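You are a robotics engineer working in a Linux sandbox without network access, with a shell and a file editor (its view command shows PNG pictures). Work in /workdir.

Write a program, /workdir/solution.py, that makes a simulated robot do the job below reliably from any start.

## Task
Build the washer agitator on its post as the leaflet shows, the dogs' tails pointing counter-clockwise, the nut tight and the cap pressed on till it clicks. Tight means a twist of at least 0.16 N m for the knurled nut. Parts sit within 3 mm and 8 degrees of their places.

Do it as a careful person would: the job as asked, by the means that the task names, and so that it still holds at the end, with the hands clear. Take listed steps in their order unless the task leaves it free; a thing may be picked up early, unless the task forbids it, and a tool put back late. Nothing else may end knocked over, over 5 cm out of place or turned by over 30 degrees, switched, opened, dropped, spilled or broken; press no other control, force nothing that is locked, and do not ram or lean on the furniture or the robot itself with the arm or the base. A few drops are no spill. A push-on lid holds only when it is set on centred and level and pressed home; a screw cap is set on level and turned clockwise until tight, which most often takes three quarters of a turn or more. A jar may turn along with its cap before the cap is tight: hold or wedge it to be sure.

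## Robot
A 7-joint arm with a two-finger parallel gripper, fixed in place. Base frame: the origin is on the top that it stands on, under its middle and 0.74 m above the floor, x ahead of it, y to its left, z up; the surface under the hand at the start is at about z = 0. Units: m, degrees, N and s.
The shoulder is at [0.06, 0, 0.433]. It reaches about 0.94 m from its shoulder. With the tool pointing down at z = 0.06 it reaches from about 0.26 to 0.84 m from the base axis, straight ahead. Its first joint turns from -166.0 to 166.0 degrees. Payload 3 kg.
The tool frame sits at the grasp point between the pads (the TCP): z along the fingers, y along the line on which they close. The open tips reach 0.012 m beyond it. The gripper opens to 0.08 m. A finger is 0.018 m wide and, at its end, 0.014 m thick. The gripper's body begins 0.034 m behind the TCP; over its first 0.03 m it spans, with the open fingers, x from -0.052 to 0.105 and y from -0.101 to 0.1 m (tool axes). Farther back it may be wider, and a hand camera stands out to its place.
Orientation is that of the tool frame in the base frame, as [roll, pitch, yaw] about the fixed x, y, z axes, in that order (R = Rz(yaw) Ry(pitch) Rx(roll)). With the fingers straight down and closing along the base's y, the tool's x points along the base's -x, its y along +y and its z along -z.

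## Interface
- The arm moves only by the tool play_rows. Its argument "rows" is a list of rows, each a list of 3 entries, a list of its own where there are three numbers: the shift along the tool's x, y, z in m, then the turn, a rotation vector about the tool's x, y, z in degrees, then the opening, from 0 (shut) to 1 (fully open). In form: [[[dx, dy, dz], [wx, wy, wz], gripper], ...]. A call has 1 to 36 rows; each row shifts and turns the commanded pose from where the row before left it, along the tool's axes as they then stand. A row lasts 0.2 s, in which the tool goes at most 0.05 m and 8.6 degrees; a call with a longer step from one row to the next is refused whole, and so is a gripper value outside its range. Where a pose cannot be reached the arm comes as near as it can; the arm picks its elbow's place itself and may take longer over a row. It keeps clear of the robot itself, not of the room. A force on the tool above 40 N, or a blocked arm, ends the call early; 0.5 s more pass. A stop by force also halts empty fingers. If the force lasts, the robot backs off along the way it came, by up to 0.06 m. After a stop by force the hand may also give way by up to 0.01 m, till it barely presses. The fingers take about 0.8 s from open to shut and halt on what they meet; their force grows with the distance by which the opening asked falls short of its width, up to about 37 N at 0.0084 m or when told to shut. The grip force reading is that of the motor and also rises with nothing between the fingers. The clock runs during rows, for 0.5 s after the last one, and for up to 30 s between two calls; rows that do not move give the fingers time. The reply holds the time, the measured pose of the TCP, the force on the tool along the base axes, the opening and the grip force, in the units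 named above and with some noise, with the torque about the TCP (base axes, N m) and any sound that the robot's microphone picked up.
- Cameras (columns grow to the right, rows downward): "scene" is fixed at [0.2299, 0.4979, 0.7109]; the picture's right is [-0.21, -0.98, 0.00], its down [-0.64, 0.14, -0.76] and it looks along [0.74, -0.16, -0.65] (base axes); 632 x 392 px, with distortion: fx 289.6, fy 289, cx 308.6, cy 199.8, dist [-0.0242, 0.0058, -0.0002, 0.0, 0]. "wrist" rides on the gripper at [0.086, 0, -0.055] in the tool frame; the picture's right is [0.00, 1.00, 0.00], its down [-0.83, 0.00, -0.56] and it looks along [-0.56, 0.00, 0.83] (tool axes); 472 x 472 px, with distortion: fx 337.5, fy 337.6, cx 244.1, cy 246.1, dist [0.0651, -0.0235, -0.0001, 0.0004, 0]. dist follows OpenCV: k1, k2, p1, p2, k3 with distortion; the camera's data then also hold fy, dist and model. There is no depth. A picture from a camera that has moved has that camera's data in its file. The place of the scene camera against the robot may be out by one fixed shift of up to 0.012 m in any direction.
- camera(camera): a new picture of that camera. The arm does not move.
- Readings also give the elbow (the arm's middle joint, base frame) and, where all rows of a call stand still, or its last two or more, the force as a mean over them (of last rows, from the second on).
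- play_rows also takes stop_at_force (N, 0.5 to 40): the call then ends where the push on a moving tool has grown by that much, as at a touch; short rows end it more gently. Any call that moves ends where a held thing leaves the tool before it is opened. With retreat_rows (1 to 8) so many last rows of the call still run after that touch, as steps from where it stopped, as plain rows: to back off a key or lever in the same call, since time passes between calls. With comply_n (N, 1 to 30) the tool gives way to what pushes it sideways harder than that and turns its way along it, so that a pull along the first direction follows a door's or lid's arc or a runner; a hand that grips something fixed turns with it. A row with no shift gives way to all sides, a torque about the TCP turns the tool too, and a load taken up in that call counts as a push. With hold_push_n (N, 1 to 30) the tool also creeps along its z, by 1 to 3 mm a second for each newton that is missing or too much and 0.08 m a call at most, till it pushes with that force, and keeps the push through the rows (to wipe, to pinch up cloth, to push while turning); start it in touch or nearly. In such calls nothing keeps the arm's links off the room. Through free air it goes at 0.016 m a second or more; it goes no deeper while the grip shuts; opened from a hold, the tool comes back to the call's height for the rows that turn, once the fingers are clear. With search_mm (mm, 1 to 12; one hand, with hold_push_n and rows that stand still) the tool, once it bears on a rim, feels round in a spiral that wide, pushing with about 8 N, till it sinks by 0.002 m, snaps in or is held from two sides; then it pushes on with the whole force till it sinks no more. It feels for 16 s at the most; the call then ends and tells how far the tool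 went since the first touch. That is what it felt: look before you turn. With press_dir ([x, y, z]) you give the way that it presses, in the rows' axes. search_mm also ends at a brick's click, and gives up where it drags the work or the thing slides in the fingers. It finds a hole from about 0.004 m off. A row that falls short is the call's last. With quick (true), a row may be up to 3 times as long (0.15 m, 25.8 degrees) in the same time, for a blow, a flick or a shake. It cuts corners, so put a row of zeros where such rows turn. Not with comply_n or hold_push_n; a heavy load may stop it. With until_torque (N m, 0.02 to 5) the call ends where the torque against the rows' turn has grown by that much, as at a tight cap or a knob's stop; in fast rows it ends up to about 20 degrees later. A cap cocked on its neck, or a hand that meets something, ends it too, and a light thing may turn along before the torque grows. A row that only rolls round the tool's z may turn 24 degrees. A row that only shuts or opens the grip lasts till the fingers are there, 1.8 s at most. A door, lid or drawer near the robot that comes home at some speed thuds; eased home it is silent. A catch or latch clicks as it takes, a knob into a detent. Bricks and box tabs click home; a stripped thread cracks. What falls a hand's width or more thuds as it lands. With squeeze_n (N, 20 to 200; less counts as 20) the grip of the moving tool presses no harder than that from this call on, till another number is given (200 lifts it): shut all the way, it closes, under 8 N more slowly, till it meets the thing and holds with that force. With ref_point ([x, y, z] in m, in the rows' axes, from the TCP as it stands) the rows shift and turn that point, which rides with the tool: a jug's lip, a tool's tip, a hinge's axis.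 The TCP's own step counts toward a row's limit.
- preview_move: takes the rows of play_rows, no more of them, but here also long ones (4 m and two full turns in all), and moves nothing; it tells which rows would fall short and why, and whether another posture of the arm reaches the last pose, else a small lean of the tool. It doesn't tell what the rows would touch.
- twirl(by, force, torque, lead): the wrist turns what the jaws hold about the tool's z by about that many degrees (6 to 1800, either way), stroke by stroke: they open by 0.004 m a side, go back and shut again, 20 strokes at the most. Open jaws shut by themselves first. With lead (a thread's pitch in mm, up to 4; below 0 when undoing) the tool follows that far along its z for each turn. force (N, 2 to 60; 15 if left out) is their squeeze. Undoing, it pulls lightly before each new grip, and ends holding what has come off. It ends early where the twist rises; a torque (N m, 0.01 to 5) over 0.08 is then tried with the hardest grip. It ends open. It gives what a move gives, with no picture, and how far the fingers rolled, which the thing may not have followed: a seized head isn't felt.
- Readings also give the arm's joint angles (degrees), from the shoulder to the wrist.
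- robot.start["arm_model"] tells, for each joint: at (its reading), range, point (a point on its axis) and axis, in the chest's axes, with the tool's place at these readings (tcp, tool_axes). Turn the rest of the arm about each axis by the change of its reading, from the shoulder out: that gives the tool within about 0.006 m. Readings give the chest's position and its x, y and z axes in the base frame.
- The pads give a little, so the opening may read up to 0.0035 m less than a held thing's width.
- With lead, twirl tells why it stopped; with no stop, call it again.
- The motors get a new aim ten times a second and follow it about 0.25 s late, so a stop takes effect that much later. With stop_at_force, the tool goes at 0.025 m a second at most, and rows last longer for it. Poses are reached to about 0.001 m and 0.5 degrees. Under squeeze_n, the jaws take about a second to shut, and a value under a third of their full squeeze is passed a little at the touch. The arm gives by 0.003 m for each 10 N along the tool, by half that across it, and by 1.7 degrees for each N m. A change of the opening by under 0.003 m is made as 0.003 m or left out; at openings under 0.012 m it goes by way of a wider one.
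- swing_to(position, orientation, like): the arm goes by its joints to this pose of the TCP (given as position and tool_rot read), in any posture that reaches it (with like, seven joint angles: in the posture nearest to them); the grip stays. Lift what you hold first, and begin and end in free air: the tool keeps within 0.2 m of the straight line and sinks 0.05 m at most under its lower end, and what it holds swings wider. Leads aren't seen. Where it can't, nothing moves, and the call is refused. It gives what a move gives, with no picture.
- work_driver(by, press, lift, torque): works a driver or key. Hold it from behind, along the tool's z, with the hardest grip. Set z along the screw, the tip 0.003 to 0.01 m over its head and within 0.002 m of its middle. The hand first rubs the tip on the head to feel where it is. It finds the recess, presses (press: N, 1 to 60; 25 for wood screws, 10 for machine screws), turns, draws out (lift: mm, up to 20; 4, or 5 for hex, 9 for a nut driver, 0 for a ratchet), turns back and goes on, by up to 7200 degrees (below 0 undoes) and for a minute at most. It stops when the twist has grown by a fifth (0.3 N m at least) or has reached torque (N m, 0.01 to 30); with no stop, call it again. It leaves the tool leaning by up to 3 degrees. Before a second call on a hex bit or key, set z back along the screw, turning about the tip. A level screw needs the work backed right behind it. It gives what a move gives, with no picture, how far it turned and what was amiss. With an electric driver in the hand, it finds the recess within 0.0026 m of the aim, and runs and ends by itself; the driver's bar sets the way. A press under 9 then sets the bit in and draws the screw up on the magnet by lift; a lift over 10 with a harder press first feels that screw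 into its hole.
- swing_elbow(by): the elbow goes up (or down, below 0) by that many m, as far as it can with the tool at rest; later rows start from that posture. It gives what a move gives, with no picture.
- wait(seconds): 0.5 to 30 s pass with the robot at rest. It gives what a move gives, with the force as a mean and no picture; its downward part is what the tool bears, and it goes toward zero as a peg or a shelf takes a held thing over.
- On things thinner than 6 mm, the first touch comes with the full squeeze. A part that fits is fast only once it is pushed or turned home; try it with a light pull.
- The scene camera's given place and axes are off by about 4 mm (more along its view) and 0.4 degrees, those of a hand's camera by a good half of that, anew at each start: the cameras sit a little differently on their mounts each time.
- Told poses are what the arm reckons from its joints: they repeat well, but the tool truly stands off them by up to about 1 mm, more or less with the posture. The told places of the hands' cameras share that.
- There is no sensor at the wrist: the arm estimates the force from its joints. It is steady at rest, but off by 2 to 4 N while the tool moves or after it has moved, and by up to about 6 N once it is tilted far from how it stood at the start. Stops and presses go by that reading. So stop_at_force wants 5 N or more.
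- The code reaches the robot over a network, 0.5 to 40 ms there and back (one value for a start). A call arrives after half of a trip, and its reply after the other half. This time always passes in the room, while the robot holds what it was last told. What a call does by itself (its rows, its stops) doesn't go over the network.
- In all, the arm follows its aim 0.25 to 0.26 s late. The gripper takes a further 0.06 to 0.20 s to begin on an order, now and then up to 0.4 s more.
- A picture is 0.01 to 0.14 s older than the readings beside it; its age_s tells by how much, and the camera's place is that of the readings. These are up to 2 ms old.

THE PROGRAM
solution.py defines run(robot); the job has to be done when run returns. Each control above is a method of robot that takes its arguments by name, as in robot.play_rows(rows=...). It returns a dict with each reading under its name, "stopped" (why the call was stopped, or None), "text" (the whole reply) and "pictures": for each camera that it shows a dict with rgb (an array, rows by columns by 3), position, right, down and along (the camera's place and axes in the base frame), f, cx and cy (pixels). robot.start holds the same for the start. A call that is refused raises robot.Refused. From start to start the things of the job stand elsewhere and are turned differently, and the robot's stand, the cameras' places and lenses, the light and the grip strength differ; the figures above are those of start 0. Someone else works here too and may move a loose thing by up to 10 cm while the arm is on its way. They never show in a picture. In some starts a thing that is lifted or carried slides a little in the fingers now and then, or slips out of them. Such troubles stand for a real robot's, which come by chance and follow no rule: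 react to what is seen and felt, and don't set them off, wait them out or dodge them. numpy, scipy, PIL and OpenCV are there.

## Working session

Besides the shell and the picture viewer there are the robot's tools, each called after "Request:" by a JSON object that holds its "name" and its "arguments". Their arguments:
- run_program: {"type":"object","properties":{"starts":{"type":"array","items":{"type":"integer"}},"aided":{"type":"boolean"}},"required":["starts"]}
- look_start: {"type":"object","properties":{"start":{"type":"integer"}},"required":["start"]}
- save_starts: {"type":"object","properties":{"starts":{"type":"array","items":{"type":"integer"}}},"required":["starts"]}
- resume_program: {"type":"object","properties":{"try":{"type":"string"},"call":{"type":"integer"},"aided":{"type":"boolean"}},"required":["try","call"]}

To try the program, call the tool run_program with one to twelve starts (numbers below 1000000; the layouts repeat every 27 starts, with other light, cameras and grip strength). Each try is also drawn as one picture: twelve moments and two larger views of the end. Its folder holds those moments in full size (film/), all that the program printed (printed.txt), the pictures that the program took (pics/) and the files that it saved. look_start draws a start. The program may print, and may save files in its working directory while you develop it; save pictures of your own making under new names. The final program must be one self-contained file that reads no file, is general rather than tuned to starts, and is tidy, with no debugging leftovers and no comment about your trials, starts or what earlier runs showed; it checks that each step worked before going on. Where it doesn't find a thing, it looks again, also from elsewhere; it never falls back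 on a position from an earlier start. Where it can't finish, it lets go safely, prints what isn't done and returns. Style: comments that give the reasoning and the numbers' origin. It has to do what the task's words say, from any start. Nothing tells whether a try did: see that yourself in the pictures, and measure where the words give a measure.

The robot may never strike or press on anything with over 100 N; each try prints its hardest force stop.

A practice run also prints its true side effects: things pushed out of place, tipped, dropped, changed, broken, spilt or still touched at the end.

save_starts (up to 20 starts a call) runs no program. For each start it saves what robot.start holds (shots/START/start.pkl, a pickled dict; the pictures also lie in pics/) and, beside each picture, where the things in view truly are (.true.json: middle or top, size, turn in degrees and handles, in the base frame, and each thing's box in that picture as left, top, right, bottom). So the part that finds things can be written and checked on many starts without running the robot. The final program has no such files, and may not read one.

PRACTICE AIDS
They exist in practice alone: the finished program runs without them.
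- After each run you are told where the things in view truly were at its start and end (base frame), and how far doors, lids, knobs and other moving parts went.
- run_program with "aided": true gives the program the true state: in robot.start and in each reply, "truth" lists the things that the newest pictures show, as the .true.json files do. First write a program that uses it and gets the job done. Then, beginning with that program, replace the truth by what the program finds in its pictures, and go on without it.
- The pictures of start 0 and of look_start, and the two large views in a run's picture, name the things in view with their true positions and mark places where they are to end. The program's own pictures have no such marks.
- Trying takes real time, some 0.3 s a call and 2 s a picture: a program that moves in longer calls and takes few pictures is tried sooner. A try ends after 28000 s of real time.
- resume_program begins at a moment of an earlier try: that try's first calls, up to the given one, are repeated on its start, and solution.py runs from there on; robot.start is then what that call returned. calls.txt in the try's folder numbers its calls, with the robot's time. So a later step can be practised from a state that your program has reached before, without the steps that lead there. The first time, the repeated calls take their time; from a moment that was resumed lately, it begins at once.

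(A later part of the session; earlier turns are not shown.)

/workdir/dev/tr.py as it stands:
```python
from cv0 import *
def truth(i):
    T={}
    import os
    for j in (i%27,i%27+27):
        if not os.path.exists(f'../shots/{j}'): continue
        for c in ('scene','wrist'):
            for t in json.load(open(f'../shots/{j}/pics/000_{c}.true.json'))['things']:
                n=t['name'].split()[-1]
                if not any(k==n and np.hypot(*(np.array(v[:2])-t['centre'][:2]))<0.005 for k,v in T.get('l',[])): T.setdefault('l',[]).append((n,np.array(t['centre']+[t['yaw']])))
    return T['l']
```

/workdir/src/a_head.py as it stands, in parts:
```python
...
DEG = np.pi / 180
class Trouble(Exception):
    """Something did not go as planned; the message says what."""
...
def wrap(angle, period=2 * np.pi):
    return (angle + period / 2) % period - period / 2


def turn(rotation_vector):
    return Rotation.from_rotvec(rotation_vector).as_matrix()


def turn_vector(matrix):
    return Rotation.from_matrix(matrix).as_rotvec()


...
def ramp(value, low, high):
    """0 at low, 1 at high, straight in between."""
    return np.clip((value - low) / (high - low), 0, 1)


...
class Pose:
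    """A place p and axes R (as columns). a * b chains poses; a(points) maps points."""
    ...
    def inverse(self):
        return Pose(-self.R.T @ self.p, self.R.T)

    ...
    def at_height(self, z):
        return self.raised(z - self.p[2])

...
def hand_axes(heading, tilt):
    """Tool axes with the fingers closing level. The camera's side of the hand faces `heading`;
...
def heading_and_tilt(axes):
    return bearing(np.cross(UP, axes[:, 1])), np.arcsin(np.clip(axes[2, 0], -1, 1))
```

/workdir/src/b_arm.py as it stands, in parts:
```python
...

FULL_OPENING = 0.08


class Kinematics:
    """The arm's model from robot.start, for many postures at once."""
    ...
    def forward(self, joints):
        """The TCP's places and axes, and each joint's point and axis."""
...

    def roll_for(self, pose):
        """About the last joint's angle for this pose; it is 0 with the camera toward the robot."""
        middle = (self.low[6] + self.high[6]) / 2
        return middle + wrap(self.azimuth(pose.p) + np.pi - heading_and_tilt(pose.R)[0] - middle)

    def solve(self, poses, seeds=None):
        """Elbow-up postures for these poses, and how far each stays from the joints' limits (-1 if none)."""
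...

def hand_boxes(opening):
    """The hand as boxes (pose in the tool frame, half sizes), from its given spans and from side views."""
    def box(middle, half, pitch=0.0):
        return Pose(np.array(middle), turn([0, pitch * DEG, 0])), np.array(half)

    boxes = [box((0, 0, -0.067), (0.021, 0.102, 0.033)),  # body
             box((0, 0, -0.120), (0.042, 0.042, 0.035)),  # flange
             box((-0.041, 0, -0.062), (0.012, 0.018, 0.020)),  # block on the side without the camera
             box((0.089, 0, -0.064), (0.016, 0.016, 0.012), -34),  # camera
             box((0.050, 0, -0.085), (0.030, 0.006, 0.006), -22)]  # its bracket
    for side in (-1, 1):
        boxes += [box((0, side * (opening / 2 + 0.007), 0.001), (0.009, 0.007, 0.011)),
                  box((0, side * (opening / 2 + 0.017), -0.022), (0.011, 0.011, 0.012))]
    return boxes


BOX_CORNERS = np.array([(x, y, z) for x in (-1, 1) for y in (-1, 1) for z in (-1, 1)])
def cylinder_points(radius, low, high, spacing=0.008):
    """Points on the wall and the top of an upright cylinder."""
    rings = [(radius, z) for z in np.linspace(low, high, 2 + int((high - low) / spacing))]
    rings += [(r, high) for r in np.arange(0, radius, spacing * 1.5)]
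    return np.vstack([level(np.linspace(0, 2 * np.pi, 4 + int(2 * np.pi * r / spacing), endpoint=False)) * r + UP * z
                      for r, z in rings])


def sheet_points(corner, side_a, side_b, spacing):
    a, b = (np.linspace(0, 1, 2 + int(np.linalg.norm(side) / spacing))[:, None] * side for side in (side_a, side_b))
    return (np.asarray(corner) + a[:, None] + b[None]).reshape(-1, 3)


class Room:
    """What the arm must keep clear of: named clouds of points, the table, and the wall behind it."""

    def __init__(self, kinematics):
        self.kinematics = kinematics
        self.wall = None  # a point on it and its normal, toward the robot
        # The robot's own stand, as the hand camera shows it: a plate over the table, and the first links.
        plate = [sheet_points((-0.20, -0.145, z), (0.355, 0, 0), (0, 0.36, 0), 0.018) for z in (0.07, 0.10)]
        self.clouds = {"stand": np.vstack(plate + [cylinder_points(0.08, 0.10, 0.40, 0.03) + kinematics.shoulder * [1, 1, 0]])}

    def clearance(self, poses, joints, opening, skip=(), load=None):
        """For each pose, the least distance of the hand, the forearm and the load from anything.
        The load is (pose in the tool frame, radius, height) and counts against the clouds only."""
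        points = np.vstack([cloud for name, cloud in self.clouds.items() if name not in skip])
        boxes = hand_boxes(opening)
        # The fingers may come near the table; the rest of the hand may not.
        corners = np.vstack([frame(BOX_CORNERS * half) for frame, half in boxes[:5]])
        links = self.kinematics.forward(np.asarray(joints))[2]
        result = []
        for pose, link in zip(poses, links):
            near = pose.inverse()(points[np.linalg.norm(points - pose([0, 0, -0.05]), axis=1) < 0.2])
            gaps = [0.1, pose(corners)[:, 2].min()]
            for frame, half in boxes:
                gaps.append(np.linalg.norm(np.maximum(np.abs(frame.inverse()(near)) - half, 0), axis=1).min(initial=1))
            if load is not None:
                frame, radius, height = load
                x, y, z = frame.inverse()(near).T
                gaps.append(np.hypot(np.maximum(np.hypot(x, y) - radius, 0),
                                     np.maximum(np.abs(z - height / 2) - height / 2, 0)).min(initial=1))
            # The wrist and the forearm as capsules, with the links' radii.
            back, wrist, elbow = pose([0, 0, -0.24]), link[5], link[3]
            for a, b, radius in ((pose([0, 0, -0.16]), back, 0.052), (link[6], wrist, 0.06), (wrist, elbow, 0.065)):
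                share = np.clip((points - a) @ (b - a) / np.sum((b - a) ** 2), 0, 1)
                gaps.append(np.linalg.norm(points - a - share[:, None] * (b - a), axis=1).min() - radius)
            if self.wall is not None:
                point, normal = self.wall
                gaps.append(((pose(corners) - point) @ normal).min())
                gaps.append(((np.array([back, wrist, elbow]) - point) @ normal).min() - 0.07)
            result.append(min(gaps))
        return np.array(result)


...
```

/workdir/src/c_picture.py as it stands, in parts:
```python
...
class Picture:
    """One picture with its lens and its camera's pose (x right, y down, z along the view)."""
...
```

```bash
cd /workdir; cp -r src tmp/src_v1; python3 - <<'EOF'
s=open('src/b_arm.py').read()
head=s[:s.index('    def roll_for')]
rest=s[s.index('def hand_boxes'):s.index('class Room:')]
new=head+'''    def solve(self, poses, seeds):
        """The posture nearest to each seed that reaches each pose, and its ease: 1 where it is far
        from the joints' limits and from losing a direction of motion, 0 where there is none."""
        places, axes = np.array([pose.p for pose in poses]), np.array([pose.R for pose in poses])
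        joints = np.array(seeds, float)
        freedom = np.array([1, 1, 0.15, 1, 1, 1, 1])  # the third joint swings the elbow down: spare it
        for _ in range(30):
            p, R, points, directions = self.forward(joints)
            # 0.3 m for each radian makes turns and shifts comparable.
            error = np.hstack([places - p, 0.3 * turn_vector(axes @ R.transpose(0, 2, 1))])
            slopes = np.concatenate([np.cross(directions, p[:, None] - points), 0.3 * directions], 2)
            spared = slopes * freedom[:, None]
            step = freedom * (spared @ np.linalg.solve(spared.transpose(0, 2, 1) @ spared + 2e-5 * np.eye(6),
                                                       error[..., None]))[..., 0]
            step *= np.minimum(1, 0.4 / np.maximum(np.abs(step).max(axis=1, keepdims=True), 1e-9))
            joints = np.clip(joints + step, self.low, self.high)
        slack = np.minimum(joints - self.low, self.high - joints).min(axis=1)
        weakest = np.linalg.svd(slopes, compute_uv=False)[:, -1]
        ease = np.minimum(ramp(slack, 1 * DEG, 15 * DEG), ramp(weakest, 0.015, 0.06))
        return joints, ease * (np.linalg.norm(error, axis=1) < 3e-4)

    def seeds(self, pose):
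        """Rough elbow-up postures for a pose: the forearm unrolled, and rolled either way."""
        azimuth, middle = self.azimuth(pose.p), (self.low[6] + self.high[6]) / 2
        # The last joint stands at 0 with the camera toward the robot; a rolled forearm takes a share of its turn.
        roll = azimuth + np.pi - heading_and_tilt(pose.R)[0]
        return [[azimuth, 25 * DEG, 0, 110 * DEG, forearm, 35 * DEG, middle + wrap(roll - 0.9 * forearm - middle)]
                for forearm in (0, 80 * DEG, -80 * DEG)]


'''+rest+'''class Room:
    """What the arm must keep clear of: named clouds of points, a floor, and the wall behind the table."""

    def __init__(self, kinematics):
        self.kinematics = kinematics
        self.floor = UNSEEN_HEIGHT
        self.wall = None  # a point on it and its normal, toward the robot
        # The robot's own stand, as the hand camera shows it: a plate over the table, and the first links.
        plate = [sheet_points((-0.20, -0.145, z), (0.355, 0, 0), (0, 0.36, 0), 0.018) for z in (0.07, 0.10)]
        self.clouds = {"stand": np.vstack(plate + [cylinder_points(0.08, 0.10, 0.40, 0.03) + kinematics.shoulder * [1, 1, 0]])}

    def clearance(self, poses, joints, opening, skip=(), load=None):
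        """For each pose, the least distance of the hand, the forearm and the load from anything.
        The load is (pose in the tool frame, radius, height). It and the fingers may come down to the floor."""
        points = np.vstack([cloud for name, cloud in self.clouds.items() if name not in skip])
        boxes = hand_boxes(opening)
        corners = np.vstack([frame(BOX_CORNERS * half) for frame, half in boxes[:5]])
        links = self.kinematics.forward(np.asarray(joints))[2]
        result = []
        for pose, link in zip(poses, links):
            near = pose.inverse()(points[np.linalg.norm(points - pose([0, 0, -0.05]), axis=1) < 0.2])
            gaps = [0.1, pose(corners)[:, 2].min() - self.floor]
            for frame, half in boxes:
                gaps.append(np.linalg.norm(np.maximum(np.abs(frame.inverse()(near)) - half, 0), axis=1).min(initial=1))
            if load is not None:
                frame, radius, height = load
                x, y, z = frame.inverse()(near).T
                gaps.append(np.hypot(np.maximum(np.hypot(x, y) - radius, 0),
                                     np.maximum(np.abs(z - height / 2) - height / 2, 0)).min(initial=1))
            # The wrist and the forearm as capsules, with the links' radii.
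            back, wrist, elbow = pose([0, 0, -0.24]), link[5], link[3]
            for a, b, radius in ((pose([0, 0, -0.16]), back, 0.052), (link[6], wrist, 0.06), (wrist, elbow, 0.065)):
                share = np.clip((points - a) @ (b - a) / np.sum((b - a) ** 2), 0, 1)
                gaps.append(np.linalg.norm(points - a - share[:, None] * (b - a), axis=1).min() - radius)
            if self.wall is not None:
                point, normal = self.wall
                gaps.append(((pose(corners) - point) @ normal).min())
                gaps.append(((np.array([back, wrist, elbow]) - point) @ normal).min() - 0.07)
            result.append(min(gaps))
        return np.array(result)


def between(a, b, step, angle=7 * DEG):
    """Poses from just after a up to b, at most `step` and `angle` apart."""
    swing = turn_vector(b.R @ a.R.T)
    count = int(np.ceil(max(np.linalg.norm(b.p - a.p) / step, np.linalg.norm(swing) / angle, 1e-6)))
    return [Pose(a.p + (b.p - a.p) * k / count, turn(swing * k / count) @ a.R) for k in range(1, count + 1)]


@dataclass
class Approach:
    """Poses that the hand goes through in straight lines, from a free one in to the work."""
    poses: list
    cost: float = 0.0
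    joints: np.ndarray = None  # the posture at the first pose, once it is planned
    label: object = None


class Arm:
    """The robot with its last readings. Rows count from the commanded pose, so that is kept as `aim`."""

    def __init__(self, robot):
        self.robot = robot
        self.kinematics = Kinematics(robot.start)
        self.room = Room(self.kinematics)
        self.read(robot.start)
        self.aim = self.pose
        self.asked_opening = FULL_OPENING
        self.load = None
        self.hub = None  # a high pose and its posture from which the whole table can be reached
        self.told_mount = self.kinematics.tool.inverse() * Picture(robot.start["pictures"]["wrist"]).camera
        self.mount = self.told_mount

    def read(self, reply):
        self.reply = reply
        self.pose = Pose(np.array(reply["position"], float),
                         Rotation.from_euler("xyz", reply["tool_rot"], degrees=True).as_matrix())
        self.joints = np.radians(reply["joint angles"])
        self.opening = reply["opening"]
        self.force = np.array(reply["wrist_force"], float)
        return reply

    def look(self):
        return Picture(self.robot.camera(camera="wrist")["pictures"]["wrist"], self.mount, self.told_mount, self.opening)

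    def play(self, poses, **options):
        """One row for each pose. Gives the reason for a stop, or None."""
        for first in range(0, len(poses), 36):
            rows = []
            for pose in poses[first:first + 36]:
                step = self.aim.inverse() * pose
                rows.append([step.p.tolist(), np.degrees(turn_vector(step.R)).tolist(), self.asked_opening / FULL_OPENING])
                self.aim = pose
            stopped = self.read(self.robot.play_rows(rows=rows, **options))["stopped"]
            if stopped or "hold_push_n" in options:
                self.aim = self.pose
            if stopped:
                return stopped
        return None

    def move(self, *goals, step=0.02, **options):
        """Straight moves through free air, ending at rest."""
        poses = [self.aim]
        for goal in goals:
            poses += between(poses[-1], goal, step)
        self.check_arrival(self.play(poses[1:] + poses[-1:] * 2, **options))

    def check_arrival(self, stopped):
        off = self.aim.inverse() * self.pose
        miss, twist = np.linalg.norm(off.p), np.linalg.norm(turn_vector(off.R))
        if miss > 0.0015 or twist > 1 * DEG:  # more than the arm's own scatter: the aim has been lost
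            self.aim = self.pose
        if stopped or miss > 0.005 or twist > 3 * DEG:
            raise Trouble(f"a move was cut short ({stopped or 'out of reach'})")

    def set_opening(self, opening, **options):
        self.asked_opening = opening
        self.play([self.aim], **options)

    def swing(self, goal, joints):
        try:
            self.read(self.robot.swing_to(position=goal.p.tolist(), like=np.degrees(joints).tolist(),
                                          orientation=Rotation.from_matrix(goal.R).as_euler("xyz", degrees=True).tolist()))
        except self.robot.Refused as refusal:
            raise Trouble(f"a swing was refused ({refusal})") from refusal
        self.aim = goal
        self.check_arrival(self.reply["stopped"])

    def choose(self, approaches, opening, skip=(), load=None):
        """The approach that is easiest for the arm and clearest of other things, or None."""
        kin = self.kinematics
        tries = [(approach, seed) for approach in approaches for seed in kin.seeds(approach.poses[0])]
        if not tries:
            return None
        postures, ease = [[seed for _, seed in tries]], 1.0
        for stage in range(len(approaches[0].poses)):
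            joints, stage_ease = kin.solve([approach.poses[stage] for approach, _ in tries], postures[-1])
            if stage:  # a posture that changes much on the short way in is near a flip of the wrist
                stage_ease = stage_ease * ramp(-np.abs(joints - postures[-1]).max(axis=1), -50 * DEG, -25 * DEG)
            postures.append(joints)
            ease = np.minimum(ease, stage_ease)
        postures = np.stack(postures[1:], axis=1)
        first = postures[:, 0]
        costs = (np.array([approach.cost for approach, _ in tries]) + 3 * (1 - ease) + 0.3 * first[:, 4] ** 2
                 + 3 * np.abs(first[:, 2]) + 0.1 * np.abs(first - self.joints).max(axis=1))
        best = None
        for k in np.argsort(costs):
            if best is not None and costs[k] > best.cost:
                break
            if ease[k] <= 0:
                continue
            approach = tries[k][0]
            poses, joints = approach.poses[:1], [first[k]]
            for stage, goal in enumerate(approach.poses[1:]):
                leg = between(poses[-1], goal, 0.02)
                poses = poses + leg
                joints += list(np.linspace(*postures[k, stage:stage + 2], len(leg) + 1)[1:])
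            gap = self.room.clearance(poses, joints, opening, skip, load).min()
            cost = costs[k] + 3 * ramp(-gap, -0.012, -0.003)
            if gap > 0.003 and (best is None or cost < best.cost):
                best = Approach(approach.poses, cost, first[k], approach.label)
        return best

    def route(self, start, start_joints, goal, goal_joints):
        """Up, across by the joints, and down: the lowest such way that is clear, as the two high
        poses and the posture at the second; or None."""
        kin, opening = self.kinematics, max(self.opening, self.asked_opening)
        lowest = min(start.p[2], goal.p[2])
        for height in [lowest] + [z for z in (0.10, 0.14, 0.18, 0.22, 0.27, 0.33, 0.42) if z > lowest]:
            a, b = (pose.at_height(max(height, pose.p[2])) for pose in (start, goal))
            (first, last), ease = kin.solve([a, b], [start_joints, goal_joints])
            if any(ease[k] <= 0 and end.p[2] < height for k, end in enumerate((start, goal))):
                continue
            legs = [np.linspace(p, q, 2 + int(np.abs(p - q).max() / (3 * DEG)))
                    for p, q in ((start_joints, first), (first, last), (last, goal_joints))]
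            across = kin.forward(legs[1])[0]
            chord = (b.p - a.p) / max(np.linalg.norm(b.p - a.p), 1e-6)
            bulge = np.linalg.norm(across - a.p - np.outer(np.clip((across - a.p) @ chord, 0, np.linalg.norm(b.p - a.p)), chord), axis=1)
            # swing_to keeps within 0.2 m of the straight line and sinks by 0.05 m at most.
            if bulge.max() > 0.17 or across[:, 2].min() < min(a.p[2], b.p[2]) - 0.04:
                continue
            joints = np.vstack(legs)
            places, axes = kin.forward(joints)[:2]
            poses = [Pose(p, R) for p, R in zip(places, axes)]
            gaps = np.minimum(self.room.clearance(poses, joints, opening, load=self.load), places[:, 2] - self.room.floor - 0.02)
            if self.load is not None:
                frame, radius, _ = self.load
                gaps = np.minimum(gaps, [(pose * frame).p[2] - radius * np.sin((pose * frame).lean) for pose in poses])
            # Either end may lie nearer to something than the way between should.
            gone = np.cumsum(np.r_[0, np.linalg.norm(np.diff(places, axis=0), axis=1)])
            wanted = np.minimum(gaps[0] + 0.15 * gone, gaps[-1] + 0.15 * (gone[-1] - gone)) - 0.004
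            if np.all(gaps >= np.clip(wanted, 0.001, 0.025)):
                return a, b, last
        return None

    def travel(self, approach):
        """Goes to the first pose of a planned approach."""
        goal = (approach.poses[0], approach.joints)
        stops = [goal]
        if self.route(self.aim, self.joints, *goal) is None and self.hub is not None:
            stops = [self.hub, goal]
        for pose, joints in stops:
            way = self.route(self.aim, self.joints, pose, joints)
            if way is None:
                raise Trouble("there is no clear way for the arm")
            a, b, joints = way
            if a.p[2] > self.aim.p[2]:
                self.move(a)
            self.swing(b, joints)
            if b.p[2] > pose.p[2]:
                self.move(pose)
'''
new=new.replace('FULL_OPENING = 0.08\n','FULL_OPENING = 0.08\nUNSEEN_HEIGHT = 0.29  # until the table has been seen, the hand stays over its tallest thing, the leaflet\n')
new=new.replace("(0.021, 0.102, 0.033)),  # body","(0.019, 0.102, 0.033)),  # body")
open('src/b_arm.py','w').write(new)
EOF
cd dev; cat > t10.py <<'EOF'
from mod import *
s=pickle.load(open('../shots/1/start.pkl','rb')); K=Kinematics(s)
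H=(-90,-60,-45,-30,-15,0,15,30,45,60,90,135,180)
for z,tilt in ((0.018,45),(0.018,35),(0.018,22),(0.018,0),(0.08,10),(0.08,22),(0.08,35)):
    print('z',z,'tilt',tilt,'q5:ease',H)
    for r in ((0.15,0.2,0.3,0.45,0.6,0.7,0.76,0.8,0.83,0.85) if z<0.05 else (0.33,0.4,0.48,0.55)):
        P=[Pose(np.array([0.06+r,0,z]),hand_axes(h*DEG,tilt*DEG)) for h in H]
        q,e=K.solve([p for p in P for _ in range(3)],[s for p in P for s in K.seeds(p)])
        c=(3*(1-e)+0.3*q[:,4]**2+3*abs(q[:,2])+100*(e<=0)).reshape(-1,3); k=c.argmin(1)+3*np.arange(len(P))
        print(f'{r:.2f}',''.join(f'{q[j,4]/DEG:5.0f}:{int(e[j]*9.99)}' if e[j]>0 else '     - ' for j in k))
EOF
python3 t10.py
```

```text
z 0.018 tilt 45 q5:ease (-90, -60, -45, -30, -15, 0, 15, 30, 45, 60, 90, 135, 180)
0.15   -88:9 -109:8 -119:7 -129:4 -142:2     -   142:2  129:4  119:6  109:8   88:9   50:9   -0:9
0.20   -85:9 -112:9 -124:8 -137:6 -154:3     -   154:3  137:6  124:8  112:9   85:9   42:9   -0:9
0.30   -80:9 -112:9 -128:9 -144:9 -161:1     -   161:1  144:9  128:9  112:9   80:9   34:9   -0:9
0.45   -69:9 -105:9 -123:9 -142:9 -161:1     -   161:1  142:9  123:9  105:9   69:9   28:9    0:9
0.60   -59:9  -91:9 -110:9 -131:9 -154:6     -   154:6  131:9  110:9   91:9   59:9   25:9    0:2
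0.70   -52:9  -79:9  -96:9 -115:9 -140:9     -   140:9  115:9   96:9   79:9   52:9     -      - 
0.76      -   -70:9  -84:9 -100:9    6:9    0:6  118:6  100:9   84:9   70:9     -      -      - 
0.80      -   -61:5  -74:9  -86:9   -9:8    0:9   94:5   86:9   74:9   61:5     -      -      - 
0.83      -      -   -61:0  -71:6  -70:4    0:5   70:4   71:6   61:0     -      -      -      - 
0.85      -      -      -      -      -      -      -      -      -      -      -      -      - 
z 0.018 tilt 35 q5:ease (-90, -60, -45, -30, -15, 0, 15, 30, 45, 60, 90, 135, 180)
0.15  -104:9 -124:7 -134:5 -143:4 -158:1     -   158:1  144:3  134:5  124:7  104:9   71:9   18:7
0.20   -99:9 -124:9 -136:8 -149:6     -      -      -   149:6  136:8  124:9   99:9   59:9   -0:9
0.30   -88:9 -119:9 -135:9 -150:9     -      -      -   150:9  135:9  119:9   88:9   42:9    0:9
0.45   -70:9 -105:9 -123:9 -142:9 -160:1     -   160:1  142:9  123:9  105:9   70:9   28:9    0:9
0.60   -54:9  -84:9 -101:9 -120:9 -144:9     -   144:9  120:9  101:9   84:9   54:9   23:9    0:9
0.70   -45:9  -67:9  -80:9  -94:9   13:9    0:9  -16:9   94:9   80:9   67:9   45:9     -      - 
0.76      -   -57:9  -66:9  -74:9  -33:9    0:9  -44:9   74:9   66:9   57:9     -      -      - 
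0.80      -   -48:5  -55:9  -59:9  -55:9   -0:9  -27:9   59:9   55:9   48:5     -      -      - 
0.83      -      -      -   -45:5  -28:7   -0:7   -7:3   46:3     -      -      -      -      - 
0.85      -      -      -      -      -      -      -      -      -      -      -      -      - 
z 0.018 tilt 22 q5:ease (-90, -60, -45, -30, -15, 0, 15, 30, 45, 60, 90, 135, 180)
0.15  -127:9 -143:7 -151:6 -160:2     -      -      -   160:2  151:6  143:7  127:9  105:9   -0:2
0.20  -119:9 -139:9 -149:9 -159:3     -      -      -   159:2  149:9  139:9  119:9   89:9   43:8
0.30  -100:9 -128:9 -141:9 -154:6     -      -      -   154:6  141:9  127:9  100:9   58:9    0:9
0.45   -69:9 -100:9 -116:9 -133:9 -152:7     -   152:7  133:9  116:9  100:9   69:9   29:9    0:9
0.60   -45:9  -65:9  -76:9   52:9    9:9    0:9  -11:9   87:7   76:9   65:9   45:9   19:9    0:9
0.70   -33:9  -45:9  -50:9  -52:9  -48:9   -0:9  -30:9   52:9   50:9   45:9   34:9   15:8     - 
0.76   -25:5  -35:9  -37:9  -29:9  -19:9   -0:9   -1:5     -    37:9   35:9   25:5     -      - 
0.80      -   -25:1  -26:8  -22:9  -14:9   -0:9    2:4     -    29:4   25:1     -      -      - 
0.83      -      -      -      -      -    -0:0     -      -      -      -      -      -      - 
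0.85      -      -      -      -      -      -      -      -      -      -      -      -      - 
z 0.018 tilt 0 q5:ease (-90, -60, -45, -30, -15, 0, 15, 30, 45, 60, 90, 135, 180)
0.15      -      -      -      -      -      -      -      -      -      -      -      -      - 
0.20      -      -      -      -      -      -      -      -      -      -      -      -      - 
0.30    -0:7   -0:7   -0:7   -0:7   -0:7   -0:7   -0:7 -134:9 -134:9 -134:9   -0:7    0:7    0:7
0.45     0:9    0:9    0:9    0:9    0:9    0:9    0:9  -38:9  -38:9   38:9    0:9    0:9    0:9
0.60     0:9    0:9    0:9    0:9    0:9    0:9   -7:9   -7:2     -     7:2    0:9    0:9    0:9
0.70     0:9    0:9    0:9    0:9    0:9    0:9   -4:9   -4:0     -     4:0    0:9    0:9    0:9
0.76     0:7    0:7    0:7    0:7    0:7    0:7    0:8     -      -      -     0:8    0:8    0:7
0.80      -      -      -      -      -      -      -      -      -      -      -      -      - 
0.83      -      -      -      -      -      -      -      -      -      -      -      -      - 
0.85      -      -      -      -      -      -      -      -      -      -      -      -      - 
z 0.08 tilt 10 q5:ease (-90, -60, -45, -30, -15, 0, 15, 30, 45, 60, 90, 135, 180)
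0.33   -86:6 -108:6 -119:6 -131:7    1:4   -0:4   -1:4  131:7  119:6  108:6   86:6   51:8    0:9
0.40   -62:9   50:6  -32:9   -3:9   -3:9   -0:9    3:5  102:3   92:4   83:6   62:9   28:9    0:9
0.48   -41:9  -55:9  -46:9  -17:9    2:9    0:9   -2:8   65:6   61:8   55:9   41:9   18:9    0:9
0.55   -26:9  -37:9  -39:9  -29:9  -17:9   -0:9  -15:9   39:1   39:9   37:9   26:9   13:9    0:9
z 0.08 tilt 22 q5:ease (-90, -60, -45, -30, -15, 0, 15, 30, 45, 60, 90, 135, 180)
0.33   -82:9 -113:9 -129:9 -145:9 -162:1     -   162:1  145:9  129:9  113:9   82:9   39:9   -0:9
0.40   -69:9 -100:9 -116:9 -134:9 -153:6     -   153:6  134:9  116:9  100:9   69:9   29:9    0:9
0.48   -56:9  -83:9  -98:9 -114:7   12:5    0:4  -13:5  114:7   98:9   83:9   56:9   23:9    0:9
0.55   -47:9  -68:9  -80:9  -93:6   13:9    0:9  -15:9   93:6   80:9   68:9   47:9   20:9    0:9
z 0.08 tilt 35 q5:ease (-90, -60, -45, -30, -15, 0, 15, 30, 45, 60, 90, 135, 180)
0.33   -77:9 -111:9 -128:9 -145:9 -163:0     -   163:0  145:9  128:9  111:9   77:9   32:9   -0:9
0.40   -70:9 -104:9 -122:9 -141:9 -160:1     -   160:1  141:9  122:9  104:9   70:9   29:9   -0:9
0.48   -62:9  -95:9 -114:9 -134:9 -155:5     -   155:5  134:9  114:9   95:9   62:9   26:9    0:9
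0.55   -56:9  -86:9 -104:9 -123:9 -147:9     -   147:9  123:9  104:9   86:9   56:9   23:9    0:9
```

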